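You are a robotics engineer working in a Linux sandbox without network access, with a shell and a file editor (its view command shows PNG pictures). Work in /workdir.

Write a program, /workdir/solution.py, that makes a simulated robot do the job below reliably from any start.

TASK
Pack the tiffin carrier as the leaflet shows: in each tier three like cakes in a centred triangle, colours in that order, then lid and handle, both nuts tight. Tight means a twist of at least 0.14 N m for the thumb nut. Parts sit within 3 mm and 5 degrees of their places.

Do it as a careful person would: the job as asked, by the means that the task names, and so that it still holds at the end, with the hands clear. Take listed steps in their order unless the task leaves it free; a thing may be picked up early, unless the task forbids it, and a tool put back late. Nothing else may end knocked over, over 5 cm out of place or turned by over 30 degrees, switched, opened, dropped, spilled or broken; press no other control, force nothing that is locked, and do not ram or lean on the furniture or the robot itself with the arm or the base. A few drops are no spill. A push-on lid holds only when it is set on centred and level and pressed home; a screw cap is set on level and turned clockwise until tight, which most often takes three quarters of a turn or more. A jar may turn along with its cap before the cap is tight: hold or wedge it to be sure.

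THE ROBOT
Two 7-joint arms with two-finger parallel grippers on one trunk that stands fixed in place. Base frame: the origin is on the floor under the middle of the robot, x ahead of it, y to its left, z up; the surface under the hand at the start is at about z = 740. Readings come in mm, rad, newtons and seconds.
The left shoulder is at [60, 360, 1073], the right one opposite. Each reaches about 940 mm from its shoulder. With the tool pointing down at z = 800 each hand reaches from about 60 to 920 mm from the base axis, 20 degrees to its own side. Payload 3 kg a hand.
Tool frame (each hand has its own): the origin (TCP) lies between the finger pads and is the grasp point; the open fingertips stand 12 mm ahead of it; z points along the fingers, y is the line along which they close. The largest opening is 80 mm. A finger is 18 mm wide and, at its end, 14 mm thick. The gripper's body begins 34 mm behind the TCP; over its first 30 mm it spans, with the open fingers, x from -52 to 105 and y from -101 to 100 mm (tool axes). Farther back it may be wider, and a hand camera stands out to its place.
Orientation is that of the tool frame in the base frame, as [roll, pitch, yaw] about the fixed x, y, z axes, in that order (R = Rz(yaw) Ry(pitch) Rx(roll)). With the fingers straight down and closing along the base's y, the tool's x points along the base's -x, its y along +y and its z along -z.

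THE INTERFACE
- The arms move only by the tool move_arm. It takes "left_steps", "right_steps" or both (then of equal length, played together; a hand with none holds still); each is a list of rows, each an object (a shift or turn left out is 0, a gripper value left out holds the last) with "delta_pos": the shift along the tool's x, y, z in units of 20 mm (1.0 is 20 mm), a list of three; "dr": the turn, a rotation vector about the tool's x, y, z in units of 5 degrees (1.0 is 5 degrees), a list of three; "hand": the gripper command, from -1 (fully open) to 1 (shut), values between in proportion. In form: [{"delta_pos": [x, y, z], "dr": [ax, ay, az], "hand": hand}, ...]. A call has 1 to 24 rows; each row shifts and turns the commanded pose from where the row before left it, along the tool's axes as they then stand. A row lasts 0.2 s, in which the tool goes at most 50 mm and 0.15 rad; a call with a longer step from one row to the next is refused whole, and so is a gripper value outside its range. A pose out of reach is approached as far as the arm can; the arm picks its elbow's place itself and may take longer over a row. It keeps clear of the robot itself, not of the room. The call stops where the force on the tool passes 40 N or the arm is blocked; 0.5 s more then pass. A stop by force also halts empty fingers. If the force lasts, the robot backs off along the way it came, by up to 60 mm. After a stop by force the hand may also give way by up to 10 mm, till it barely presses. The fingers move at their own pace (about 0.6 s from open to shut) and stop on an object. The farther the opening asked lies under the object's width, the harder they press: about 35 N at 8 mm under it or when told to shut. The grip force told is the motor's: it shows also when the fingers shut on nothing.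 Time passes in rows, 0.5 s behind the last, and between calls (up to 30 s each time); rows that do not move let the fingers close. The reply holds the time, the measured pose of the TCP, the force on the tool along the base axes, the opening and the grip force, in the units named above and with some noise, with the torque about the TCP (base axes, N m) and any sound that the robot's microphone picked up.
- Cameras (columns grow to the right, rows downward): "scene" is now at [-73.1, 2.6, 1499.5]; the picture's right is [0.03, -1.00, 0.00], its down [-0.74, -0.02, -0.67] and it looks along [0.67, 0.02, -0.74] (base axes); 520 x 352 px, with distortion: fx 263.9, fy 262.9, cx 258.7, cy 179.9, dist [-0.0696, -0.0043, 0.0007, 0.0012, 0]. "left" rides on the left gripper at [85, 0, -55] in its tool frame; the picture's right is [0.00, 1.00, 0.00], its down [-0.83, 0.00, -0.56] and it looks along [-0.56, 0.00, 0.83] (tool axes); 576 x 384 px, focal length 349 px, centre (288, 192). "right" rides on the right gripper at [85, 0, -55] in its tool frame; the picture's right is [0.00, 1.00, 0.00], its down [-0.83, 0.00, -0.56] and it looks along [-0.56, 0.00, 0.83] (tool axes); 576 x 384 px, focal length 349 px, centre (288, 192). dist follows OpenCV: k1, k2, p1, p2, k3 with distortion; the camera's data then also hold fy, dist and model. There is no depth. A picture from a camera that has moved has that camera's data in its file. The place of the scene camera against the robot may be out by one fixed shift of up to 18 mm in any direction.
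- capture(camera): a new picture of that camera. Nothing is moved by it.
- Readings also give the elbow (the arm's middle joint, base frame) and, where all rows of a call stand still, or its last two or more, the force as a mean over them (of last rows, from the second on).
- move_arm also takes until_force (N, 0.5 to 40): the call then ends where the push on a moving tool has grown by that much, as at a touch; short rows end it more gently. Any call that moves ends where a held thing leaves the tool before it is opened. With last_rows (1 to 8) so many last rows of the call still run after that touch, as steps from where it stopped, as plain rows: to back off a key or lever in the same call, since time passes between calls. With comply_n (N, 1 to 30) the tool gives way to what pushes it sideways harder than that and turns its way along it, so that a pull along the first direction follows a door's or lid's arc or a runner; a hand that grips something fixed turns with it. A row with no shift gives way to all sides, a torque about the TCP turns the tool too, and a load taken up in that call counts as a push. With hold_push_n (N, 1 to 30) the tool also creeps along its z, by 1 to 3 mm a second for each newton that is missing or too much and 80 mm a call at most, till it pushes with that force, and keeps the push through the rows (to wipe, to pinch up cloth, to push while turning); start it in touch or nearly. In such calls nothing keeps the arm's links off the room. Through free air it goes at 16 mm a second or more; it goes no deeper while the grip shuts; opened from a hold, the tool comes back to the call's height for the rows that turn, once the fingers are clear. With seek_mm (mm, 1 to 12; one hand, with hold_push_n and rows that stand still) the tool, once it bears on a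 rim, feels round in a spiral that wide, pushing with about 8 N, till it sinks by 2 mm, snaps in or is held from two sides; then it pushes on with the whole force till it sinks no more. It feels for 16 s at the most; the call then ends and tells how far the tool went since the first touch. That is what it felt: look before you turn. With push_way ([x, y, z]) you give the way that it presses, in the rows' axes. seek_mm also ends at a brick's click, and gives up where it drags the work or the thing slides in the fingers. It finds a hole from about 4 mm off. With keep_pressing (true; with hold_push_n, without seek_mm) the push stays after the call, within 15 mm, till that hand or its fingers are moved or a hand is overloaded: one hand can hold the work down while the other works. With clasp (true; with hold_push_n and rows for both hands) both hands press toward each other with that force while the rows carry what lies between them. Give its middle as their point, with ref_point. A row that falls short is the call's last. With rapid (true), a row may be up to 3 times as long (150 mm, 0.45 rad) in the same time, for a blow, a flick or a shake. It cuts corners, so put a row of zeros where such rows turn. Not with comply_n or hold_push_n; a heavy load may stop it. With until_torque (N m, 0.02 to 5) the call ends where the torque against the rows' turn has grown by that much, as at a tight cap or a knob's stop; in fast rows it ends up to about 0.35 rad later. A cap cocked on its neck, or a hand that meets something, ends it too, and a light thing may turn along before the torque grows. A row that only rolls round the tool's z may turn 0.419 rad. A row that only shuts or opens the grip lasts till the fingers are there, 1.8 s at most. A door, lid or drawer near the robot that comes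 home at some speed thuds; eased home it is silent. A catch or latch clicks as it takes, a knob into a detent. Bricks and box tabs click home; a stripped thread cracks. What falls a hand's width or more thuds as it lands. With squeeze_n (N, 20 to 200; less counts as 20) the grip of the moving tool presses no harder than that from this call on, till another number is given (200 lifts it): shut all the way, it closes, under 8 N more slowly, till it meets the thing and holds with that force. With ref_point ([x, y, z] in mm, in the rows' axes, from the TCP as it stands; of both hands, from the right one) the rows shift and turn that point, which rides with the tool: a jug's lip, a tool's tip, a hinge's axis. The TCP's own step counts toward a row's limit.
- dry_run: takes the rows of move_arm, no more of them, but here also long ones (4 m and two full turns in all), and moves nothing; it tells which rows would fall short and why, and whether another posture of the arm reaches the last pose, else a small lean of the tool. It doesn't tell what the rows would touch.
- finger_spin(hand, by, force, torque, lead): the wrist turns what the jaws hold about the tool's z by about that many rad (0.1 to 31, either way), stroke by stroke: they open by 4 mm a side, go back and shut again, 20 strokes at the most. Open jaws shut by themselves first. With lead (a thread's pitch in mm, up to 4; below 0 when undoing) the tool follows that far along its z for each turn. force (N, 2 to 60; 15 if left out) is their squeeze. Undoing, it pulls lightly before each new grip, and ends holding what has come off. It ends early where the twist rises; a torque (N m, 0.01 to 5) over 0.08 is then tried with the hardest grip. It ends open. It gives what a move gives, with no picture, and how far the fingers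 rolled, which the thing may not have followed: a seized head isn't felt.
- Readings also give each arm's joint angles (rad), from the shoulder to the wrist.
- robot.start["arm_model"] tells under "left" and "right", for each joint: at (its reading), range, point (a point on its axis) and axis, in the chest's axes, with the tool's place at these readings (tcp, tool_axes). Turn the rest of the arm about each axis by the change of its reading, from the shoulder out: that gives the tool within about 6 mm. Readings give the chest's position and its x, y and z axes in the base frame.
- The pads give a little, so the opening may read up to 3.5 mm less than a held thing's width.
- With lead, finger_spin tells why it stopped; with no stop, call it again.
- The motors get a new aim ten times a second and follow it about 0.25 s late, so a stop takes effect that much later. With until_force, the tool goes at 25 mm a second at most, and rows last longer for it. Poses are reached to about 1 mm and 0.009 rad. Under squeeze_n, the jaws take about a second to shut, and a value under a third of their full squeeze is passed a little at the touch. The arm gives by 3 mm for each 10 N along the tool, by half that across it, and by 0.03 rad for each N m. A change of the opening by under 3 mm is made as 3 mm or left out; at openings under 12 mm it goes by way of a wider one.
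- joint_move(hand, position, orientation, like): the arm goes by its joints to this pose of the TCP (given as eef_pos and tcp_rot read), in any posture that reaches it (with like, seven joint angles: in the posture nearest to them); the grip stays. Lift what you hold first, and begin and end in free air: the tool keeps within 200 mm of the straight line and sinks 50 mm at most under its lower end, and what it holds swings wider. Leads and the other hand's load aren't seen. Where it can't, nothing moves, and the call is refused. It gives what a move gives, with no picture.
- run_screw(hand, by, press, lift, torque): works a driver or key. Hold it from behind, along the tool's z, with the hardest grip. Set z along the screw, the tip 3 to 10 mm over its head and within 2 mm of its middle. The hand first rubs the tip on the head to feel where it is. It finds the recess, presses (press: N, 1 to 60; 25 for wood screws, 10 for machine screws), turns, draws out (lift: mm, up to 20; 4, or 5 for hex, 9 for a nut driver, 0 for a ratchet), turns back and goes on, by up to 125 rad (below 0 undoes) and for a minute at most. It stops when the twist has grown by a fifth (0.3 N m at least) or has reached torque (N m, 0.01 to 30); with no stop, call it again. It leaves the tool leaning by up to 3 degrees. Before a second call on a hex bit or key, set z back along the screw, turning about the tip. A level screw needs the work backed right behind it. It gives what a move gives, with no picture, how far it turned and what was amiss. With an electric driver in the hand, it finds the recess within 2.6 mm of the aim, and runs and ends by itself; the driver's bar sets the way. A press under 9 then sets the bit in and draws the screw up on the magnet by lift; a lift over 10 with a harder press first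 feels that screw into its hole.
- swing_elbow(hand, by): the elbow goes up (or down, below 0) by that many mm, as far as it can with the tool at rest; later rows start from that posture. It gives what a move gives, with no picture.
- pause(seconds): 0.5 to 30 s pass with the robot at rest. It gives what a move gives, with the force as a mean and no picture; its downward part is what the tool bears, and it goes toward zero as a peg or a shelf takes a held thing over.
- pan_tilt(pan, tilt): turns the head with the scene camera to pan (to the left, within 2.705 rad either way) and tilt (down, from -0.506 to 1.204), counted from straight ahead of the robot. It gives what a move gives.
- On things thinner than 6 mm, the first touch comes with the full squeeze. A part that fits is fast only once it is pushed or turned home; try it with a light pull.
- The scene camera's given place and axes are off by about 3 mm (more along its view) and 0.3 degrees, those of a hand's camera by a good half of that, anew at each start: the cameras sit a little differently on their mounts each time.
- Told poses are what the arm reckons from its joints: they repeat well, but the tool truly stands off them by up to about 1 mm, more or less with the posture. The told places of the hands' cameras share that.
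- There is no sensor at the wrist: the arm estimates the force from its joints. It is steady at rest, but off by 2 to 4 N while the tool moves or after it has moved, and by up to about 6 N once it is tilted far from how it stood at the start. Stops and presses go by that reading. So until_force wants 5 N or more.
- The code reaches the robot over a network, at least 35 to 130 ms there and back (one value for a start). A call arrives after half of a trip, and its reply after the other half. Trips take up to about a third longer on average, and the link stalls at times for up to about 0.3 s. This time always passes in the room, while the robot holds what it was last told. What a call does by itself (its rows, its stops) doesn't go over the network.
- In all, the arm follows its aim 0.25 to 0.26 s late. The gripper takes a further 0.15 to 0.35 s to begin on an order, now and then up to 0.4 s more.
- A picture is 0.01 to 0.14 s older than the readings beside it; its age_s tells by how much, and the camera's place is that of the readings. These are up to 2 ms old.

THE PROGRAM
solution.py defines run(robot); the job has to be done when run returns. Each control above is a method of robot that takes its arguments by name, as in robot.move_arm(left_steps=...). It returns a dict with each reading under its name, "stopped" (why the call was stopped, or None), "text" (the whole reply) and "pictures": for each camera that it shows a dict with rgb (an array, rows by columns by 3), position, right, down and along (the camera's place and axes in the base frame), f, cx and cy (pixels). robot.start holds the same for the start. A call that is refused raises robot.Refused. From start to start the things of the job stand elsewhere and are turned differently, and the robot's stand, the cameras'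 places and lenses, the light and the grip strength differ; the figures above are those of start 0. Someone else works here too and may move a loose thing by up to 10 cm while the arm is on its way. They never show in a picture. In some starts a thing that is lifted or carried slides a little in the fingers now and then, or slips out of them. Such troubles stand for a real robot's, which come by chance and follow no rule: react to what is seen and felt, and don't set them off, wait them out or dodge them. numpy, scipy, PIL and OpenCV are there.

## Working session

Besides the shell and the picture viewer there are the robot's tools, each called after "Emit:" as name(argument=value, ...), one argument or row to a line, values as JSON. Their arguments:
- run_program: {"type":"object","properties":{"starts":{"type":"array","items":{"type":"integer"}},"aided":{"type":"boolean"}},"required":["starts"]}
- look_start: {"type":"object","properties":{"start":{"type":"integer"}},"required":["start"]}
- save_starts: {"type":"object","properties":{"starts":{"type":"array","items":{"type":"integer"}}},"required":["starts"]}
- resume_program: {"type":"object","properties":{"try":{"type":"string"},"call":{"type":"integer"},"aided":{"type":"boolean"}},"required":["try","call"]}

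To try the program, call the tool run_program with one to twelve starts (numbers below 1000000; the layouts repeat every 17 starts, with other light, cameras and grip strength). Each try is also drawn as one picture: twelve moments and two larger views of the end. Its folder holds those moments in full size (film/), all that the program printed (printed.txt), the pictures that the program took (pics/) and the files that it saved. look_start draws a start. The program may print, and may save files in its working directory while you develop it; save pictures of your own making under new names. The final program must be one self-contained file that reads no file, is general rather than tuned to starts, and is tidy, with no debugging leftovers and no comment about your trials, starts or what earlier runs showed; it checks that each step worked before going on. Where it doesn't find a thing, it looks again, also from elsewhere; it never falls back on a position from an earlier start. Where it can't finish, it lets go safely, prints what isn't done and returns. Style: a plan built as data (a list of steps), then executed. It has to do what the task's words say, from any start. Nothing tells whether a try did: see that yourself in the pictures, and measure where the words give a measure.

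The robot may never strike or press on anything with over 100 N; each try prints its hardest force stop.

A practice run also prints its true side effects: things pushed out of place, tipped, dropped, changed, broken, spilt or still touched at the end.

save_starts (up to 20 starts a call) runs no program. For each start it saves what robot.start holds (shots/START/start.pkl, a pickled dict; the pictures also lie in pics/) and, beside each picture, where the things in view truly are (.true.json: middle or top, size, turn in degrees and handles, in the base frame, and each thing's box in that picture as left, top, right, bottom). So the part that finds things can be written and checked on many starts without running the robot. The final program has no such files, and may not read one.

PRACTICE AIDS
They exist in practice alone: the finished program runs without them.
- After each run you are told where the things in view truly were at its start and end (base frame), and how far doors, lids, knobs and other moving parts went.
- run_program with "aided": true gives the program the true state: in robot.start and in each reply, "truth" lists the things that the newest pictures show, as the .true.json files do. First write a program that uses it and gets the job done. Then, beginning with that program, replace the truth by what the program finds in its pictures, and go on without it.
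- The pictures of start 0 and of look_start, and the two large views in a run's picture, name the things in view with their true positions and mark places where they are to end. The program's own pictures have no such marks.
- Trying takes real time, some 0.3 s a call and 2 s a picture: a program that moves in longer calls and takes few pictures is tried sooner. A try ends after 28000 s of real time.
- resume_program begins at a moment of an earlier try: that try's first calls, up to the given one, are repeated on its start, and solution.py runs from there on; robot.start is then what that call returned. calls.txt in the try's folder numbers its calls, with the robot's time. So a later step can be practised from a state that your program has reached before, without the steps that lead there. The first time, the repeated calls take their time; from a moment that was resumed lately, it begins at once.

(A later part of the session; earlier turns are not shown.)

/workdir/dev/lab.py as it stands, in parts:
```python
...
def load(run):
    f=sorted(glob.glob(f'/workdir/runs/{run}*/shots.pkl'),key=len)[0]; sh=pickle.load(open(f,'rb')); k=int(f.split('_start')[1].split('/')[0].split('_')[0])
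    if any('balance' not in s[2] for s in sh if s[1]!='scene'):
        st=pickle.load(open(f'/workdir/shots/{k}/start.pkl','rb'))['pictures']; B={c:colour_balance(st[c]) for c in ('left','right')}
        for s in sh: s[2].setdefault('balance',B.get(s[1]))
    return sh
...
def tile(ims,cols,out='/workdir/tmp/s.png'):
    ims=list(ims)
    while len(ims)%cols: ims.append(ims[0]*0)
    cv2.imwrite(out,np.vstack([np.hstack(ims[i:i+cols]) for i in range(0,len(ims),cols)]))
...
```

```bash
cd /workdir && sed -n 291,480p dev/p6_hands.py
```

```text
        self.ground(standing)
        self.locate(self.nearest_arm(standing.place), standing)

    def stand(self, arm, goal):
        self.travel(arm, raised(goal @ inverse(arm.hold), 25))
        self.check_grip(arm)
        self.lower(arm, goal)
        self.let_go(arm)

    def free_hand(self, arm):
        """Stands whatever the hand still carries on the table, and takes the hand out of the way."""
        load = arm.load
        if load and load.place[2] > TABLE + TRAY_TOP + 2 and (arm.holding or self.has_load(arm)):
            arm.move(raised(arm.pose, 15), stride=5)
            spots = (self.stance(arm, load.kind, spot, inverse(arm.hold), GRIPS[load.kind].released, self.cloud(load))
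                     for spot in self.free_spots(load, [arm]))
            spot = next(filter(None, spots), None)
            if spot:
                self.stand(arm, spot.tool @ arm.hold)
        arm.load = None
        if arm.holding or load and load.kind in CAKES:
            arm.set_gap(arm.gap + 9)
        self.park(arm)

    def withdraw(self):
        for arm in sorted(self.arms, key=lambda arm: arm.place[2]):
            self.free_hand(arm)

    def calibrate(self, arm, thing):
        """Finds how the camera truly sits on the hand, by viewing a thing from several sides."""
        screens, middle = self.others(thing), thing.place + thing.kind.height / 3 * UP
        views = [self.look_at(arm, middle, 270, aside * arm.sign, lean)
                 for aside, lean in ((80, -12), (0, 15), (0, -25), (-90, -12), (-175, -12))]
        sightings = [sighting(thing, view, screens, side=10) for view in views]
        correction = fit({thing: STANDING}, views, screens, view_spread=0.3, mount_spread=2,
                         drifts=[thing.place - seen.place for seen in sightings])
        if thing.support < 0.75:
            raise Trouble(f'the views of the {thing.kind.name} do not agree')
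        arm.mount = arm.mount + correction
        LOG('mount', arm, arm.mount * [1, 1, 1, 57.3, 57.3, 57.3], thing)  # DEV


# ---------------------------------------------------------------- making room for the carrier

RODS = FRAME.skin[FRAME.skin[:, 2] > DISH_RIM + 1]
FRAME_OUTLINE = np.vstack([circle(65, 0, 36), *(circle(14, 0, 8, (x, 0)) for x in HOLES)])


def effort(start, end):
    """How far the frame's rim travels from one pose to another."""
    return norm(twist_between(start, end) * (1, 1, 0, 0, 0, 90))


def slide_poses(start, end):
    twist = twist_between(start, end)
    return [nudged(start, share * twist) for share in np.linspace(0, 1, int(effort(start, end) / 20) + 2)]


def track_of(start, end):
    """Points on the table that the frame passes over."""
    return np.vstack([carried(where, FRAME_OUTLINE) for where in slide_poses(start, end)])[:, :2]


def goals_around(start):
    return [shifted(start, (x, y, 0)) @ pose(yaw=turn)
            for x in range(-300, 61, 20) for y in range(-360, 361, 20) for turn in (0, -45, 45, -90, 90)]


class Site(Hands):
    """Slides the frame, which is too heavy to be carried by its rim, to where the hands can work on it."""

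    def within_grasp(self, thing):
        """A search for a lane by which a hand gets at the thing past given points, other loose things apart."""
        gap, fixed = GRIPS[thing.kind].opened, self.cloud(self.one(FRAME), *self.movable())
        lanes = [functools.partial(self.clearance, arm, tool, gap) for arm, tool in self.approaches(thing)]

        def lane_past(points):
            found = next((lane for lane in lanes if lane(points) > 8 and lane(fixed) > 3), None)
            lanes.sort(key=lambda lane: lane is not found)
            return found
        return lane_past

    def strain_at(self, site):
        """How much the arms would have to stretch for a carrier at this site."""
        centre, *rods = carried(site, [(x, 0, 0) for x in (0, *HOLES)])
        near, far = sorted(level_distance(centre, arm.shoulder) for arm in self.arms)
        rod = max(min(level_distance(rod, arm.shoulder) for arm in self.arms) for rod in rods)
        return 8 * max(0, far - EASY_REACH) + 15 * max(0, rod - ROD_REACH, near - EASY_REACH)

    def slide_grip(self, goal, gone=(), margin=1.0):
        """The best grip that slides the frame all the way to the goal, once some things are gone; or None."""
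        frame = self.one(FRAME)
        cloud, poses = self.cloud(frame, *gone), slide_poses(frame.pose, goal)

        def leads_there(pick):
            arm, tools = pick.arm, [where @ inverse(frame.pose) @ pick.tool for where in poses]
            if np.abs(np.diff([arm.wrist_turn(tool) for tool in tools])).max() > 90 or min(map(arm.ease, tools)) < 2 * margin:
                return False
            return all(self.clearance(arm, tool, pick.gap, np.vstack([cloud, carried(where, RODS)])) > margin
                       for tool, where in zip(tools, poses))

        picks = self.picks(frame, frame.pose, GRIPS[FRAME].grasps, *gone)
        return next(filter(leads_there, sorted(picks, key=lambda pick: pick.cost + tilt_of(pick.tool))), None)

    def plan_slide(self, lanes_past, strain, drawback):
        """The best goal for the frame and the things on its track; strain(goal) and drawback(goal, those things) add to the cost."""
        frame, best = self.one(FRAME), Clearing(np.inf, self.one(FRAME).pose, [])
        feet = {thing: cKDTree(thing.skin[:, :2]) for thing in self.others(frame)}
        yielding = {thing for thing, lane_past in lanes_past.items() if lane_past(frame.skin)}
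        margins = {thing: min(foot.query(track_of(frame.pose, frame.pose))[0].min() - 1, 30 if thing in yielding else 14)
                   for thing, foot in feet.items()}
        goals = goals_around(frame.pose)
        efforts = np.array([effort(frame.pose, goal) for goal in goals])
        costs = efforts / 2 + 60 * (efforts > 1) + [strain(goal) + 10 * self.whim() for goal in goals]
        for cost, goal in sorted(zip(costs, goals), key=lambda choice: choice[0]):
            if cost >= best.cost:
                break
            track = track_of(frame.pose, goal)
            blockers = [thing for thing, foot in feet.items() if foot.query(track, distance_upper_bound=30)[0].min() < margins[thing]]
            cost += sum(100 + 300 * self.refusals[thing.kind] for thing in blockers)
            if cost < best.cost and set(blockers) <= yielding and self.inside_table(place_of(goal)) > 100:
                cost += drawback(goal, blockers)
                if cost < best.cost and (effort(frame.pose, goal) < 1 or self.slide_grip(goal, blockers, margin=3.5)):
                    best = Clearing(cost, goal, blockers)
        return best

    def plan_detour(self, lanes_past):
        """A slide to where neither the tray nor the leaflet stands between the frame and a good site."""
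        frame = self.one(FRAME)
        fixtures = cKDTree(self.cloud(frame, *self.movable())[:, :2])

        def passable(start, end):
            return fixtures.query(track_of(start, end), distance_upper_bound=30)[0].min() > 20

        sites = sorted(goals_around(frame.pose), key=lambda site: self.strain_at(site) + effort(frame.pose, site) / 2)
        site = next((site for site in sites if passable(site, site)), frame.pose)
        return self.plan_slide(lanes_past, lambda _: 0, lambda goal, _: 0 if passable(goal, site) else np.inf)

    def slide_frame(self, slide, lanes):
        frame, start = self.one(FRAME), self.one(FRAME).pose
        if effort(start, slide.aim) < 1:
            return
        track = cKDTree(track_of(start, slide.aim))

        def off_track(points):
            return track.query(points[:, :2])[0].min() - 30

        for thing in sorted(slide.blockers, key=lambda thing: thing.place[0]):
            if off_track(thing.skin) < 0:
                self.set_aside(thing, {**lanes, frame: off_track})
        way = self.take(frame, lambda: self.slide_grip(slide.aim) if effort(start, frame.pose) < 10 else None)
        if not way or min(off_track(thing.skin) for thing in self.others(frame)) < -28:
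            raise Trouble('the frame cannot be slid as planned')
        for where in slide_poses(frame.pose, slide.aim):
            way.arm.move(raised(where, 0.5) @ inverse(way.arm.hold), stride=8)
        self.let_go(way.arm)
        self.locate(way.arm, frame)

    def make_room(self):
        """Chooses the carrier's site and slides the frame there, having fetched what the carrier would hem in."""
        frame = self.one(FRAME)

        def hemmed_in(site, gone):
            carrier = carried(site, CARRIER.skin)
            return [thing for thing, lane_past in lanes_past.items()
                    if thing not in gone and not lane_past(carrier) and lane_past(carrier[:0])]

        def burden(site, gone):
            return sum(100 if lanes_past[thing](frame.skin) else 400 for thing in hemmed_in(site, gone))

        for rounds_left in range(9, -1, -1):
            lanes_past = {thing: self.within_grasp(thing) for thing in self.movable()}
            slide = self.plan_slide(lanes_past, self.strain_at, burden)
            if rounds_left and self.strain_at(slide.aim) > 250:
                detour = self.plan_detour(lanes_past)
                if effort(frame.pose, detour.aim) > 1:
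                    self.slide_frame(detour, {})
                    continue
            self.site = Thing(CARRIER, slide.aim)
            thing = min(hemmed_in(slide.aim, slide.blockers), key=lambda thing: not lanes_past[thing](frame.skin), default=None)
            if not thing or not rounds_left:
                break
            lane_past = lanes_past[thing]
            siding = self.plan_slide(lanes_past, lambda _: 0, lambda goal, _: 0 if lane_past(carried(goal, FRAME.skin)) else np.inf)
            self.slide_frame(siding, {thing: lane_past(carried(siding.aim, FRAME.skin))})
            self.set_aside(thing, {})
        self.slide_frame(slide, {})
```

```bash
cd /workdir && cat dev/p7_pack.py
```

```text
# ---------------------------------------------------------------- packing

# How far a thing may be off in a fit: a part of the carrier, one just set down, one in the hand.
NUDGED, JUST_SET, CAKE_SET = (1.5, 0.4, 0.1, 0.5), (3, 2, 1, 2), (3, 0.02, 0.1, 1)
IN_HAND, CAKE_IN_HAND = (2, 2, 1.5, 3), (0.02, 3, 0.1, 1)
THREADING_TRIES = [(0, 0, 0)] * 3 + [(1.3, 0, 0), (-1.3, 0, 0), (0, 1.3, 0), (0, -1.3, 0)]
STROKE, TIGHT, TIGHT_ENOUGH = 114.0, 0.2, 0.16


class Packer(Site):
    """Builds the carrier up, one part at a time."""

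    def __init__(self, robot):
        super().__init__(robot)
        self.retaken = set()

    def find_parts(self):
        for shift in ((0, 0, 0), (-40, 60, -30), (30, -70, 10)):
            self.survey(vec(*shift))
            if self.packed:
                self.find_carrier()
            if not self.missing():
                return
        raise Trouble('not found: ' + ', '.join(self.missing()))

    def gauge_cameras(self):
        for arm in self.arms:
            big = [thing for thing in self.things if thing.kind in (FRAME, *TIERS)]
            self.calibrate(arm, min(big, key=lambda thing: level_distance(thing.place, arm.shoulder) + 50 * self.whim()))

    def ready_frame(self):
        self.make_room()
        frame = self.one(FRAME)
        for arm in self.arms:
            self.calibrate(arm, frame)
        if toward(yaw_of(frame.pose) + 90)[0] < 0:
            frame.pose = frame.pose @ pose(yaw=180)
        self.packed, self.site = [frame], Thing(CARRIER, frame.pose)

    def find_carrier(self):
        """Finds the carrier anew, and any cake that has fallen into its top tier."""
        top = self.carrier()[-1]
        arm = self.nearest_arm(top.place)
        views = [self.look_at(arm, top.place + 30 * UP, 300, aside * arm.sign, -25) for aside in (10, -80)]
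        chart = Chart(views, top.place - 200, top.place + 200)
        found = next(self.recognise(top.kind, chart, self.others(*self.packed), top.place[2]), None)
        if found:
            self.follow(top, found.pose)
        for kind in CAKES if top.kind in TIERS else ():
            for cake in self.recognise(kind, chart, self.things, top.place[2] + TIER_FLOOR):
                if kind.name in self.missing() and level_distance(cake.place, top.place) < 50:
                    self.things.append(cake)
                    self.packed.append(cake)
        self.inspect(arm)

    def recover(self):
        """Frees both hands and takes stock afresh; an empty frame may have to be drawn near again."""
        self.restlessness = 3.0
        self.withdraw()
        unfilled = len(self.packed) == 1
        if unfilled:
            self.packed = []
        self.find_parts()
        for kind, fallen_kind in FALLEN.items():
            for fallen in self.loose(fallen_kind):
                self.stand_up(fallen, kind)
        if unfilled:
            self.ready_frame()

    def carrier(self):
        """The parts by which the carrier's place is told: the frame, the top of the stack and the handle."""
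        stack = sorted((thing for thing in self.packed if thing.kind in (*TIERS, LID)), key=lambda part: part.place[2])
        return [self.one(FRAME), *stack[-1:], *self.packed_of(HANDLE)]

    def follow(self, part, where, but=()):
        """Shifts and turns the packed things over the table so that this part comes to `where`."""
        turn = wrap(yaw_of(where) - yaw_of(part.pose), 180) if part.kind.period else 0
        change = pose(place_of(where) * (1, 1, 0), turn) @ pose(-part.place * (1, 1, 0))
        for thing in self.packed:
            if thing not in but:
                thing.pose = change @ thing.pose

    def centre_frame(self, part):
        """Takes the frame, of which little shows, to stand right under a part that its rods hold."""
        frame = self.one(FRAME)
        self.follow(frame, pose(part.place, yaw_of((part if part.kind.period else frame).pose)), but=self.others(frame))

    def fit_carrier(self, views, fresh=()):
        """Measures the carrier anew, together with fresh parts that have just been set on it."""
        parts = [part for part in self.carrier() if part not in fresh]
        frame, top = parts[0], parts[-1]
        if level_distance(frame.place, top.place) > (4 if top.kind is LID else 2.5):
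            self.centre_frame(top)
        shift = common_shift(parts, views[0], self.things, side=7)
        if norm(shift) > 1.2:
            self.follow(top, shifted(top.pose, shift))
        if self.packed_of(NUT) and len(views) > 1:
            # Tightening a nut may have turned the handle against the frame.
            fit({top: JUST_SET}, views, self.others(top), view_spread=0.2)
            self.centre_frame(top)
            search(frame, views, self.others(frame), side=1.5, yaw=1)
        for thing in fresh:
            if thing.kind in CAKES:
                self.ground(thing)
            search(thing, views[:1], self.others(thing), side=6)
        freedom = {**dict.fromkeys(parts, NUDGED), **{thing: CAKE_SET if thing.kind in CAKES else JUST_SET for thing in fresh}}
        before = Thing(top.kind, top.pose)
        fit(freedom, views, self.others(*freedom), view_spread=0.2)
        self.follow(before, top.pose, but=freedom)
        LOG('carrier', self.arms[0], *freedom)  # DEV
        if not max(parts, key=lambda part: part.seen).confirmed:
            raise Trouble('the carrier is not where it was')

    def inspect(self, arm, fresh=()):
        top = self.carrier()[-1].place * (1, 1, 0.5) + (TABLE + ROD_TOP) / 2 * UP
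        self.fit_carrier([self.look_at(arm, top, 230, aside * arm.sign, -22) for aside in (10, -80)], fresh)

    def sight_load(self, arm):
        """Measures how the load sits in the fingers; returns the view and how far the load had tipped."""
        self.check_grip(arm)
        view, load = arm.look(), arm.load
        kept, slid = Thing(load.kind, load.pose), Thing(load.kind, load.pose)
        search_in_hand(slid, view, GRIPS[load.kind].play)
        for trial in (kept, slid):
            fit({trial: CAKE_IN_HAND if load.kind in CAKES else IN_HAND}, [view])
        best = slid if slid.seen > 1.15 * kept.seen else kept
        LOG('sight', arm, load, kept, slid)  # DEV
        if not best.confirmed:
            raise Trouble(f'the {load.kind.name} cannot be made out in the hand')
        tipped = math.degrees(norm(twist_between(load.pose, best.pose)[3:]))
        load.pose = best.pose
        arm.take_up(load)
        return view, tipped

    def thread(self, arm, over_seat):
        """Gets the load's holes over the tips of the rods, taking aim anew and a little aside after each miss."""
        load = arm.load
        meeting = ROD_TOP - (EAR_UNDER if load.kind in TIERS else 0)

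        def sunk():
            return arm.place[2] < over_seat(meeting - 2)[2, 3]

        for misses, aside in enumerate(THREADING_TRIES):
            if misses > 1 and load.kind is NUT:
                # A rod hardly shows against the handle, so the later tries go by the hole round it.
                self.centre_frame(self.one(HANDLE))
            aside = carried(pose(yaw=heading_of(arm.pose)), aside)
            arm.settle(shifted(over_seat(meeting + 7), aside), within=0.45)
            LOG('aligned', arm, twist_between(arm.pose, over_seat(meeting + 7)) * [1, 1, 1, 57, 57, 57])  # DEV
            caught = arm.press(shifted(over_seat(meeting - 7), aside), 6 if load.kind is NUT else 8, stride=2)
            level = self.sight_load(arm)[1] < 2.5
            LOG('engaged', arm, caught, load)  # DEV
            if level and load.kind is not NUT and not caught:
                return
            if level and load.kind is NUT and caught:
                if not sunk():
                    # A turn under a light push lets the nut find the thread, which then holds it.
                    turned = arm.pose @ pose(yaw=math.copysign(40, arm.wrist_turn(arm.pose)))
                    arm.play(arm.rows(turned, stride=16) + [{}], hold_push_n=6)
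                    LOG('twisted', arm, load)  # DEV
                if sunk():
                    return
            arm.move(over_seat(meeting + 18), stride=8)
            self.fit_carrier([self.sight_load(arm)[0]])
        raise Trouble(f'the {load.kind.name} does not go onto the rods')

    def put(self, arm, base, seat):
        """Brings the load over its seat, aligns it by sight and lowers it there."""
        load, frame = arm.load, self.one(FRAME)

        def over_seat(height):
            goal = levelled(base.pose) @ seat
            return raised(goal, frame.place[2] + height - goal[2, 3]) @ inverse(arm.hold)

        self.travel(arm, over_seat(OVER_RODS))
        self.fit_carrier([self.sight_load(arm)[0]])
        if load.kind.period or load.kind is NUT:
            self.thread(arm, over_seat)
        else:
            arm.settle(over_seat(ROD_TOP + 4), within=0.8)
            arm.move(over_seat(base.place[2] - frame.place[2] + TIER_RIM + 12), stride=15)
            self.fit_carrier([self.sight_load(arm)[0]])
        if load.kind is not NUT:
            self.lower(arm, levelled(base.pose) @ seat)
        LOG('seated', arm, carried(inverse(base.pose), load.place))  # DEV
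        self.let_go(arm)
        load.pose = levelled(base.pose) @ pose(place_of(seat))
        self.packed.append(load)

    def bring(self, things, base, seats):
        """Takes the handiest of these things to the handiest of these seats; returns the arm that did it."""
        kind = things[0].kind

        def way_from(where, thing, seat):
            return self.transfer(thing, where, [levelled(base.pose) @ pose(seat)], GRIPS[kind].fine)

        def direct_way(thing, seat):
            return None if self.on_tray_edge(thing) else way_from(thing.pose, thing, seat)

        thing, seat = min(itertools.product(things, seats), key=lambda pair: getattr(direct_way(*pair), 'cost', np.inf))
        for _ in range(4):
            way = direct_way(thing, seat)
            if way and (kind.period or kind is NUT):
                self.inspect(way.arm)
            way = way and self.take(thing, lambda: direct_way(thing, seat))
            if way:
                self.packed = [other for other in self.packed if other is not thing]
                self.lift(way.arm)
                self.put(way.arm, base, pose(seat, yaw_of(way.goal) - yaw_of(base.pose)))
                return way.arm
            if thing in self.packed:
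                break
            LOG('staging', self.arms[0], thing)  # DEV
            self.clear_way(thing, {})
            if not direct_way(thing, seat):
                self.set_aside(thing, {}, suits=lambda spot: way_from(spot, thing, seat))
        raise Trouble(f'no arm can pack the {kind.name}')

    def fill(self, kind, base_kind, seats):
        """Brings things of a kind to their seats on the base until each seat is seen to be filled."""
        base = self.one(base_kind)

        def sits(thing, seat):
            miss = carried(inverse(levelled(base.pose)), thing.place) - seat
            tolerance = 4.5 if kind.period else 2.7 if thing in self.retaken else 2.2
            return thing.confirmed and norm(miss[:2]) < tolerance and abs(miss[2]) < 2.5 and tilt_of(thing.pose) < 3

        placed = self.packed_of(kind)
        if placed:
            self.inspect(self.nearest_arm(base.place), placed)
        for _ in range(len(seats) + 5):
            strays = [thing for thing in placed if not any(sits(thing, seat) for seat in seats)]
            empty = [seat for seat in seats if not any(sits(thing, seat) for thing in placed)]
            LOG('fill', self.arms[0], kind.name, [np.round(carried(inverse(levelled(base.pose)), t.place), 1).tolist() for t in placed], len(strays))  # DEV
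            if not empty:
                return
            if strays:
                empty = [min(empty, key=lambda seat: norm(carried(base.pose, seat) - strays[0].place))]
                self.retaken.add(strays[0])
            arm = self.bring(strays[:1] or self.loose(kind), base, empty)
            placed = self.packed_of(kind)
            self.inspect(arm, placed)
        raise Trouble(f'a {kind.name} does not stay in its place')

    def sight_nut(self, arm, nut, tool):
        """Measures a nut, and the carrier that may have turned along with it; returns its height over the handle."""
        views, handle, known = [], self.one(HANDLE), nut.place
        for turn in (STROKE, 0):
            self.travel(arm, raised(tool @ pose(yaw=turn), 45))
            views.append(arm.look())
        search(nut, views, side=7)
        turned = Thing(HANDLE, shifted(handle.pose, nut.place - known))
        search(turned, views, [nut], yaw=30, pivot=nut.place)
        search(turned, views, [nut], side=2, yaw=1)
        fit({nut: (3, 5, 1, 1), turned: JUST_SET}, views, view_spread=0.2)
        LOG('nut', arm, nut, turned)  # DEV
        if not nut.confirmed:
            self.packed.remove(nut)
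        if not (nut.confirmed and turned.confirmed):
            raise Trouble('the thumb nut is not seen on its rod')
        self.follow(handle, turned.pose, but=[nut])
        return nut.place[2] - turned.place[2] - BAR_TOP

    def screw_down(self, arm, nut, grasp, turns):
        """Turns a nut stroke by stroke until it stalls twice running; after so many turns it must be down."""
        start, turned, stalls = nut.pose, 0.0, 0
        while stalls < 2:
            if turned > turns + 2:
                raise Trouble('the thumb nut does not grow tight')
            arm.move(grasp())
            reply = arm.call('finger_spin', hand=arm.side, by=math.radians(STROKE), lead=THREAD_PITCH,
                             torque=TIGHT if turned < turns + 0.5 else TIGHT_ENOUGH)
            LOG('stroke', arm, reply['fingers rolled'], reply['stopped'])  # DEV
            if reply['stopped'] and 'twist' not in reply['stopped']:
                raise Trouble(f'the thumb nut cannot be turned: {reply["stopped"]}')
            stalls = stalls + 1 if reply['stopped'] else 0
            turned += reply['fingers rolled'] / math.tau
            nut.pose = raised(start, -THREAD_PITCH * min(turned, turns - 1))

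    def fasten(self, x):
        """Sets a nut on the rod at x and turns it tight, in strokes that keep the fingers off the handle."""
        frame = self.one(FRAME)

        def nut_on_rod():
            rod = carried(frame.pose, (x, 0, 0))
            return next((nut for nut in self.packed_of(NUT) if level_distance(nut.place, rod) < 20), None)

        def stroke_start(heading):
            return tool_pose(nut.place + NUT_GRIP * UP, heading + STROKE / 2)

        if not nut_on_rod():
            self.bring(self.loose(NUT), frame, [vec(x, 0, NUT_START)])
        nut = nut_on_rod()
        arm, heading = max(itertools.product(self.arms, (yaw_of(frame.pose), yaw_of(frame.pose) + 180)),
                           key=lambda way: min(way[0].ease(stroke_start(way[1] - turn)) for turn in (0, STROKE / 2, STROKE)))
        grasp = functools.partial(stroke_start, heading)
        self.make_way_for(arm)
        arm.set_gap(GRIPS[NUT].opened)
        height = self.sight_nut(arm, nut, grasp())
        arm.settle(raised(grasp(), 15), within=0.8)
        if arm.press(grasp(), 8):
            raise Trouble('the fingers met something above the thumb nut')
        arm.settle(grasp())
        self.screw_down(arm, nut, grasp, height / THREAD_PITCH)
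        arm.move(raised(arm.pose, 45), stride=12)
        if self.sight_nut(arm, nut, grasp()) > 2.5:
            raise Trouble('the thumb nut is not down on the handle')
```

```bash
cd /workdir && cat dev/e12.py; cat tmp/v.py; cat dev/lab.py; cat runs/066_start111/printed.txt | head -60
```

```text
_run = run
def run(robot):
    try:
        robot.start.setdefault('chest position', [0, 0, 1073])
        robot.start['pictures'] = {c: robot.capture(camera=c)['pictures'][c] for c in ('left', 'right')}
        H = Packer(robot); ROOM.append(H)
        left, right = H.arms
        def tr(tag):
            T = robot.capture(camera='scene')['truth']
            print(tag, right.place, 'F', right.reading('contact_force'), 'M', right.reading('moment'), right.reading('elbow'), [(t['name'][7:], t['centre'], t['yaw']) for t in T if ('frame' in t['name'] or 'tier' in t['name']) and abs(t['centre'][1] - 124) < 30])
        tr('begin')
        target = vec(600, 125, 900)
        left.move(viewing_pose(target, 300, -50, 35))
        left.look()
        left.move(viewing_pose(target, 300, -90, 40))
        left.look()
        for z in (800, 790, 780, 773.8, 773):
            right.move(tool_pose((616.8, 97.9, z), -254), stride=8)
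            left.look(); tr('down %d' % z)
        right.set_gap(41); tr('open')
        right.move(raised(right.pose, 45), stride=12); left.look(); tr('up')
        right.move(raised(right.pose, 105)); left.look(); tr('up2')
        left.move(tool_pose((450, 520, 1110)))
        right.move(tool_pose((450, -520, 1110))); tr('park')
        right.move(tool_pose((599.9, 119.5, 976), 16.4, -14)); tr('look')
    finally: save()
exec(open('/workdir/dev/lab.py').read())
sh=load(sys.argv[1]); ims=[]
for i in eval(sys.argv[2]):
    H=room_at(sh[i]); v=view(sh[i]); things=[t for t in H.things if t.kind.edges] if len(sys.argv)>5 else []
    im=draw(v,things,zoom=float(sys.argv[4])); cv2.putText(im,str(i),(5,25),0,.8,(0,255,255),2); ims.append(im)
tile(ims,int(sys.argv[3]))
import sys,pickle,glob,os
sys.path.insert(0,'/workdir/dev')
for f in sorted(glob.glob('/workdir/dev/p[0-9]_*.py')): exec(compile(open(f).read(),f,'exec'))
np.set_printoptions(suppress=True,precision=2,linewidth=170)
def load(run):
    f=sorted(glob.glob(f'/workdir/runs/{run}*/shots.pkl'),key=len)[0]; sh=pickle.load(open(f,'rb')); k=int(f.split('_start')[1].split('/')[0].split('_')[0])
    if any('balance' not in s[2] for s in sh if s[1]!='scene'):
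        st=pickle.load(open(f'/workdir/shots/{k}/start.pkl','rb'))['pictures']; B={c:colour_balance(st[c]) for c in ('left','right')}
        for s in sh: s[2].setdefault('balance',B.get(s[1]))
    return sh
NOM=np.eye(4); _a=math.atan2(85,125); NOM[:3]=np.c_[[0,1,0],[-math.cos(_a),0,-math.sin(_a)],[-math.sin(_a),0,math.cos(_a)],[85,0,-55]]
def view(s,mount=None):
    tag,c,r=s; mount=r.get('mount',np.zeros(6)) if mount is None else mount; p=r['pictures'][c]
    told=np.eye(4); told[:3]=np.c_[p['right'],p['down'],p['along'],p['position']]
    gap=r['state'][c+'_finger_gap'] if 'state' in r else 80
    return View(p,told@inverse(NOM),gap,mount,r['balance'])
def draw(v,bodies,screens=(),zoom=2,fitted=True,crop=None):
    im=np.clip(v.rgb[...,::-1],0,255).astype(np.uint8); im=cv2.resize(im,None,fx=zoom,fy=zoom,interpolation=cv2.INTER_CUBIC)
    cam=v.camera
    if fitted and hasattr(v,'fitted'): v.camera=v.fitted
    sol=list(bodies)+list(screens); allp=[]
    for b in bodies:
        P,T,W=v.edges_of(b,sol)
        if not len(P): continue
        X=carried(b.pose,P); t,n,tr=v.find_edges(X,T@b.pose[:3,:3].T,W,1.5); uv=v.project(X); allp.append(uv)
        ok=(np.abs(((t-uv)*n).sum(1))<1)&(tr>.3)
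        for u,o in zip(uv,ok): cv2.circle(im,tuple(((u+.5)*zoom*16-8).astype(int)),10,(255,0,0) if o else (0,0,255),-1,cv2.LINE_AA,4)
    v.camera=cam
    if crop and allp:
        a=np.vstack(allp); c=(a.min(0)+a.max(0))/2*zoom; h=(a.max(0)-a.min(0)).max()/2*zoom+12*zoom
        M=np.array([[1,0,h-c[0]],[0,1,h-c[1]]])*(crop/2/h); im=cv2.warpAffine(im,M,(crop,crop),flags=cv2.INTER_LINEAR)
    return np.ascontiguousarray(im[::-1,::-1])
def tile(ims,cols,out='/workdir/tmp/s.png'):
    ims=list(ims)
    while len(ims)%cols: ims.append(ims[0]*0)
    cv2.imwrite(out,np.vstack([np.hstack(ims[i:i+cols]) for i in range(0,len(ims),cols)]))
def desc(b): return '%s yaw %.2f tilt %.2f sup %.2f n %d'%(place_of(b.pose),yaw_of(b.pose),tilt_of(b.pose),b.support,b.seen)
def groups(items):
    """items: (body, views). Per edge group: least-squares outward and upward offset in mm."""
    G={}
    for b,views in items:
        for v in views:
            cam=v.camera; v.camera=v.fitted
            for k,e in enumerate(b.kind.edges(carried(inverse(b.pose),v.eye))):
                if not len(e.points): continue
                X=carried(b.pose,e.points); s=v.shows(X,[b])
                if s.sum()<2: continue
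                X=X[s]; T=e.tangents[s]@b.pose[:3,:3].T; t,n,tr=v.find_edges(X,T,np.tile(e.tint,(len(X),1)),2.5); uv=v.project(X)
                out=np.cross(T,UP); vert=norm(out)<.3
                out[vert]=np.cross(T,v.eye-X)[vert]; out=unit(out)
                G.setdefault(k,[]).append(np.c_[((v.project(X+out)-uv)*n).sum(1),((v.project(X+UP)-uv)*n).sum(1),((t-uv)*n).sum(1),tr])
            v.camera=cam
    for k,g in G.items():
        g=np.vstack(g); x=np.zeros(2)
        for c in (2,1,.7,.5,.5,.5):
            w=g[:,3]/(1+((g[:,2]-g[:,:2]@x)/c)**2)**2
            x=np.linalg.solve(g[:,:2].T@(g[:,:2]*w[:,None])+np.eye(2)*.05,g[:,:2].T@(w*g[:,2]))
        r=g[:,2]-g[:,:2]@x; ok=(np.abs(r)<1)&(g[:,3]>.3)
        print(' group',k,'n',len(g),'out %.2f up %.2f'%tuple(x),'inl %.2f rms %.2f'%(ok.mean(),np.sqrt((r[ok]**2).mean()) if ok.any() else 0))
def survey_shots(k): return load(f'{"009" if k<9 else "010"}_start{k}')
def true_things(shots):
    out=[]
    for s in shots:
        for t in s[2].get('truth',[]):
            if not any(u['name']==t['name'] and norm(np.subtract(u['centre'],t['centre']))<12 for u in out): out.append(t)
    return out
KEY={'frame':'frame','green tier':'tier','pink tier':'tier','cream tier':'tier','lid':'lid','handle':'handle','thumb nut':'nut','red cake':'ang','green cake':'pandan','yellow cake':'apam'}
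def match(thing,T):
    c=[t for t in T if KEY.get(thing.kind.name,'#') in t['name']]
    if not c: return None
    t=min(c,key=lambda t:norm(vec(*t['centre'][:2])-thing.place[:2]))
    return np.r_[thing.place[:2]-t['centre'][:2],thing.place[2]-(t['centre'][2]-t['size'][2]/2),wrap(yaw_of(thing.pose)-t['yaw'],180) if thing.kind.period else 0]
KINDS={k.name:k for k in STOCK}
class FakeRobot:
    def __init__(s,state):
        s.start={'chest position':[0,0,1073],'pictures':{c:{'rgb':np.zeros((8,8,3),np.uint8)} for c in ('left','right')},**state}
def room_at(shot,cls=None):
    r=shot[2]; H=(cls or Packer)(FakeRobot(r['state']))
    for n,p,packed,held in r['things']:
        t=Thing(KINDS[n],p); H.things.append(t)
        if packed: H.packed.append(t)
        if held: H.held=t
    H.table_top=np.float32([[390,-620],[1090,-620],[1090,680],[390,680]]).reshape(-1,1,2)
    return H
def LOG(*a): pass
begin [617.1  98.  824.4] F [ 2.3  1.2 -0.3] M [0.17 0.26 0.05] [ 356.  -271.2 1179. ] [('frame', [611.0, 123.0, 830.0], -43.0), ('tier', [610.0, 123.0, 771.0], -44.0)]
down 800 [616.9  98.2 799.4] F [ 0.1 -0.3 -1. ] M [ 0.14  0.09 -0.01] [ 358.  -265.  1165.9] [('frame', [611.0, 123.0, 830.0], -43.0), ('tier', [610.0, 123.0, 771.0], -44.0)]
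down 790 [616.6  98.  790.9] F [1.4 1.4 0.1] M [-0.11  0.38 -0.03] [ 358.9 -263.  1160.9] [('frame', [611.0, 123.0, 830.0], -43.0), ('tier', [610.0, 123.0, 771.0], -44.0)]
down 780 [616.7  97.8 779.9] F [1.8 0.3 0.2] M [ 0.02  0.28 -0.02] [ 360.  -261.9 1156. ] [('frame', [611.0, 123.0, 830.0], -43.0), ('tier', [610.0, 123.0, 771.0], -44.0)]
down 773 [616.8  97.7 774.2] F [0.7 0.  0.5] M [ 0.07  0.14 -0.02] [ 360.9 -260.  1151.9] [('frame', [611.0, 123.0, 830.0], -43.0), ('tier', [610.0, 123.0, 771.0], -44.0)]
down 773 [616.7  98.  772.2] F [ 0.9 -0.7  0.1] M [0.15 0.09 0.06] [ 360.9 -260.  1151.9] [('frame', [612.0, 123.0, 830.0], -44.0), ('tier', [613.0, 125.0, 774.0], -44.0)]
open [616.7  97.9 772.2] F [ 1.  -0.9  0.1] M [0.19 0.1  0.06] [ 360.9 -260.  1151.9] [('frame', [612.0, 123.0, 830.0], -44.0), ('tier', [613.0, 125.0, 774.0], -44.0)]
up [617.1  97.6 817.5] F [ 1.1 -0.1 -0.7] M [-0.04  0.09 -0.11] [ 355.  -267.1 1177.9] [('frame', [612.0, 123.0, 830.0], -44.0), ('tier', [613.0, 125.0, 774.0], -44.0)]
up2 [616.6  97.7 922.6] F [ 1.9  1.4 -0.6] M [-0.01  0.35 -0.04] [ 337.  -278.  1225.9] [('frame', [612.0, 123.0, 830.0], -44.0), ('tier', [613.0, 125.0, 774.0], -44.0)]
park [ 450.6 -520.7 1108.6] F [ 0.9  1.9 -1.7] M [-0.02  0.06 -0.2 ] [  62.  -248.9 1379.9] [('frame', [612.0, 123.0, 830.0], -44.0), ('tier', [613.0, 125.0, 774.0], -44.0)]
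look [599.8 119.7 973.4] F [ 0.5  0.9 -0.4] M [-0.2   0.22  0.08] [ 244.  -118.2 1192.9] [('frame', [612.0, 123.0, 830.0], -44.0), ('tier', [613.0, 125.0, 774.0], -44.0)]
```

```bash
cd /workdir && cat > tmp/t100.py <<'E'
exec(open('/workdir/dev/lab.py').read())
sh=load('066'); print(len(sh))
ims=[]
for i in (1,5,6,7,8):
    p=sh[i][2]['pictures']['left']['rgb'][...,::-1].copy(); cv2.putText(p,str(i),(5,25),0,.8,(0,255,255),2); ims.append(cv2.resize(p,None,fx=1.4,fy=1.4,interpolation=cv2.INTER_CUBIC))
tile(ims[1:],2)
E
python3 tmp/t100.py
```

```text
9
```

View /workdir/tmp/s.png

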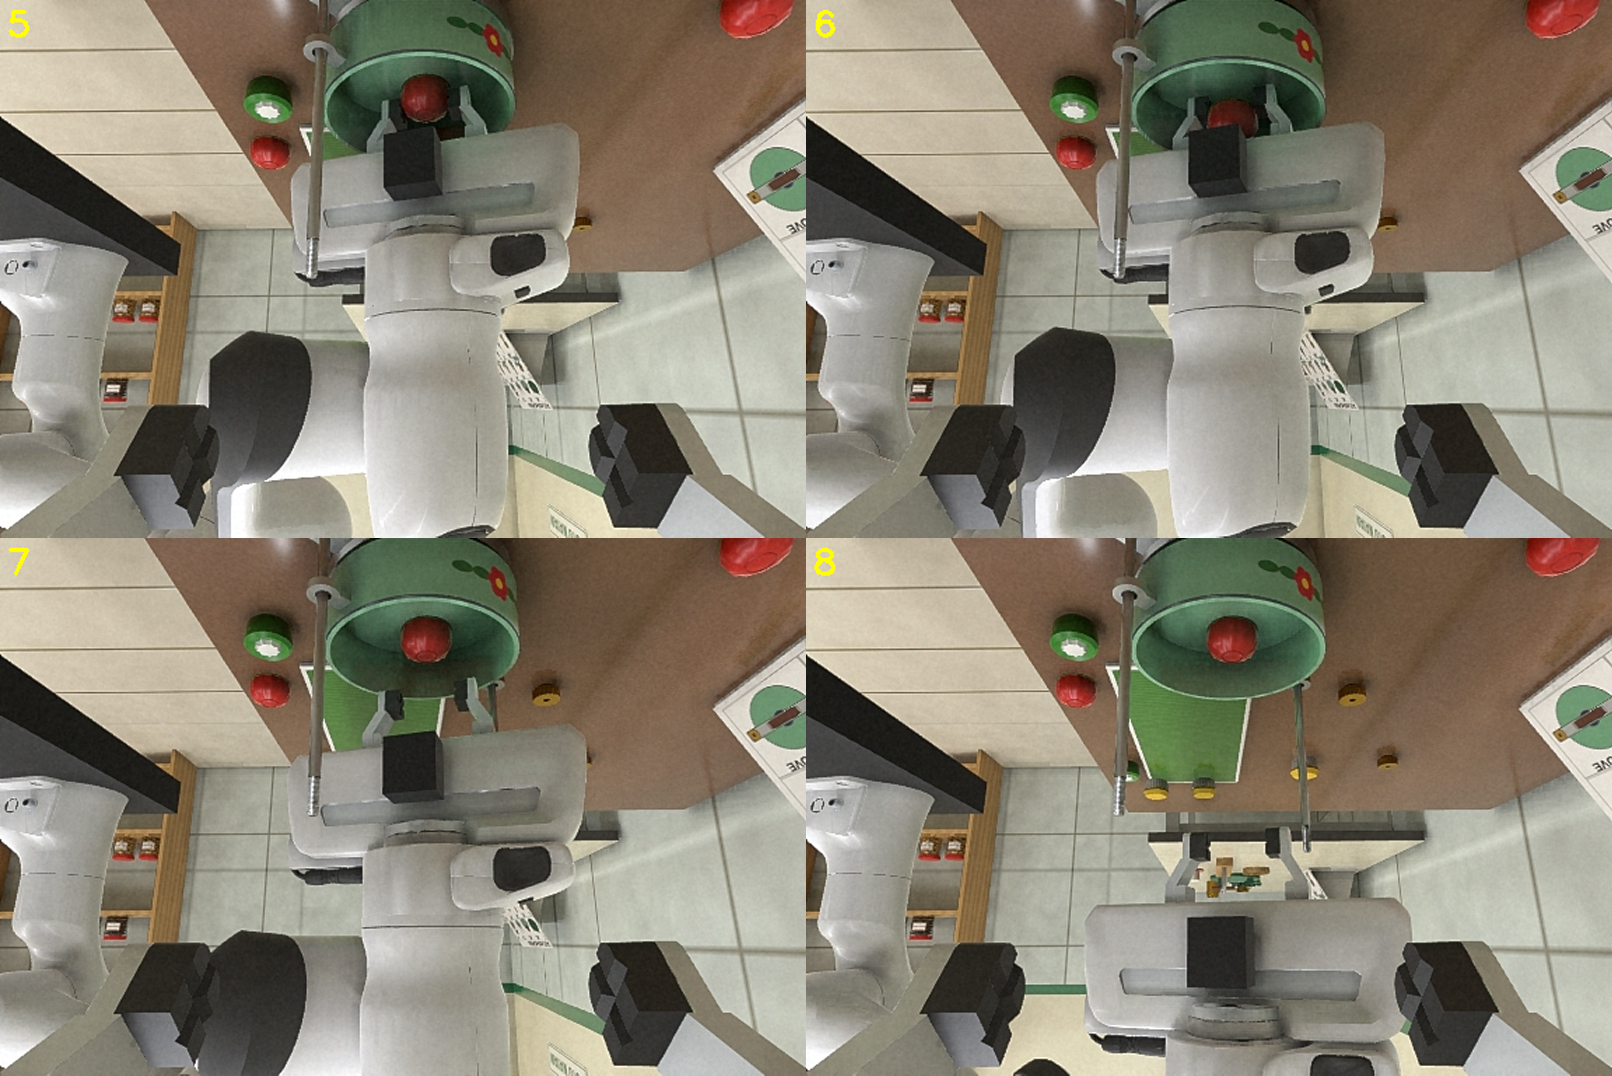

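```bash
cd /workdir && cat > tmp/t100.py <<'E'
exec(open('/workdir/dev/lab.py').read())
sh=load('066'); print(len(sh))
ims=[]
for i in (3,4,5,6,7,8):
    p=sh[i][2]['pictures']['left']['rgb'][0:150,205:385,::-1].copy()[::-1,::-1]; p=cv2.resize(p,None,fx=3,fy=3,interpolation=cv2.INTER_CUBIC); cv2.putText(p,str(i),(5,25),0,.8,(0,255,255),2); ims.append(p)
tile(ims,3)
E
python3 tmp/t100.py; grep -n "" runs/066_start111/log.txt | cut -c1-220 | head -20
```

```text
9
1:[-1] 609.6 l move_arm n13   -> [ 485.7  262.8 1009.7] h -49.7 t 34.8 F [0.7 0.3 0.9] M [-0.05  0.15 -0.15] gap 80.0 grip 0.1  <left joints allow a turn about the tool's z of: [2.094, -3.665]>
2:[0] 611.9 l move_arm n8   -> [599.5 313.6 994.1] h -90.3 t 40.4 F [-0.5  0.4  1.6] M [-0.01 -0.12 -0.01] gap 80.0 grip 0.0  <left joints allow a turn about the tool's z of: [1.571, -4.189]>
3:[1] 613.6 r move_arm n5   -> [616.9  98.2 799.4] h -253.9 t 0.2 F [ 0.1 -0.3 -1. ] M [ 0.14  0.09 -0.01] gap 34.6 grip 0.8  <right joints allow a turn about the tool's z of: [3.491, -2.967]>
4:[2] 615.1 r move_arm n3   -> [616.6  98.  790.9] h -253.9 t 0.3 F [1.4 1.4 0.1] M [-0.11  0.38 -0.03] gap 34.6 grip 0.6  <right joints allow a turn about the tool's z of: [3.491, -2.967]>
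5:[3] 616.5 r move_arm n3   -> [616.7  97.8 779.9] h -254.5 t 0.2 F [1.8 0.3 0.2] M [ 0.02  0.28 -0.02] gap 34.6 grip 0.9  <right joints allow a turn about the tool's z of: [3.491, -2.967]>
6:[4] 617.7 r move_arm n2   -> [616.8  97.7 774.2] h -253.9 t 0.3 F [0.7 0.  0.5] M [ 0.07  0.14 -0.02] gap 34.6 grip 0.6  <right joints allow a turn about the tool's z of: [3.491, -2.967]>
7:[5] 619.0 r move_arm n2   -> [616.7  98.  772.2] h -254.0 t 0.2 F [ 0.9 -0.7  0.1] M [0.15 0.09 0.06] gap 34.6 grip 0.6  <right joints allow a turn about the tool's z of: [3.491, -2.967]>
8:[6] 620.7 r move_arm n2 [41.0]  -> [616.7  97.9 772.2] h -254.0 t 0.2 F [ 1.  -0.9  0.1] M [0.19 0.1  0.06] gap 40.6 grip 0.1  <right joints allow a turn about the tool's z of: [3.491, -2.967]>
9:[6] 622.4 r move_arm n5   -> [617.1  97.6 817.5] h -253.9 t 0.2 F [ 1.1 -0.1 -0.7] M [-0.04  0.09 -0.11] gap 40.6 grip 0.1  <right joints allow a turn about the tool's z of: [3.491, -2.967]>
10:[7] 624.0 r move_arm n4   -> [616.6  97.7 922.6] h -253.9 t 0.2 F [ 1.9  1.4 -0.6] M [-0.01  0.35 -0.04] gap 40.6 grip 0.1  <right joints allow a turn about the tool's z of: [3.142, -2.967]>
11:[8] 628.6 l move_arm n19   -> [ 450.4  519.1 1111. ] h 0.2 t 0.2 F [ 0.7 -0.8  0.3] M [ 0.03 -0.05 -0.04] gap 80.0 grip 0.1  <left joints allow a turn about the tool's z of: [3.316, -3.316]>
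12:[8] 633.0 r move_arm n18   -> [ 450.6 -520.7 1108.6] h -0.0 t 0.4 F [ 0.9  1.9 -1.7] M [-0.02  0.06 -0.2 ] gap 40.6 grip 0.1  <right joints allow a turn about the tool's z of: [3.316, -3.316]>
13:[8] 637.3 r move_arm n18   -> [599.8 119.7 973.4] h 16.6 t 14.3 F [ 0.5  0.9 -0.4] M [-0.2   0.22  0.08] gap 40.6 grip 0.0  <right joints allow a turn about the tool's z of: [1.92, -3.84]>
```

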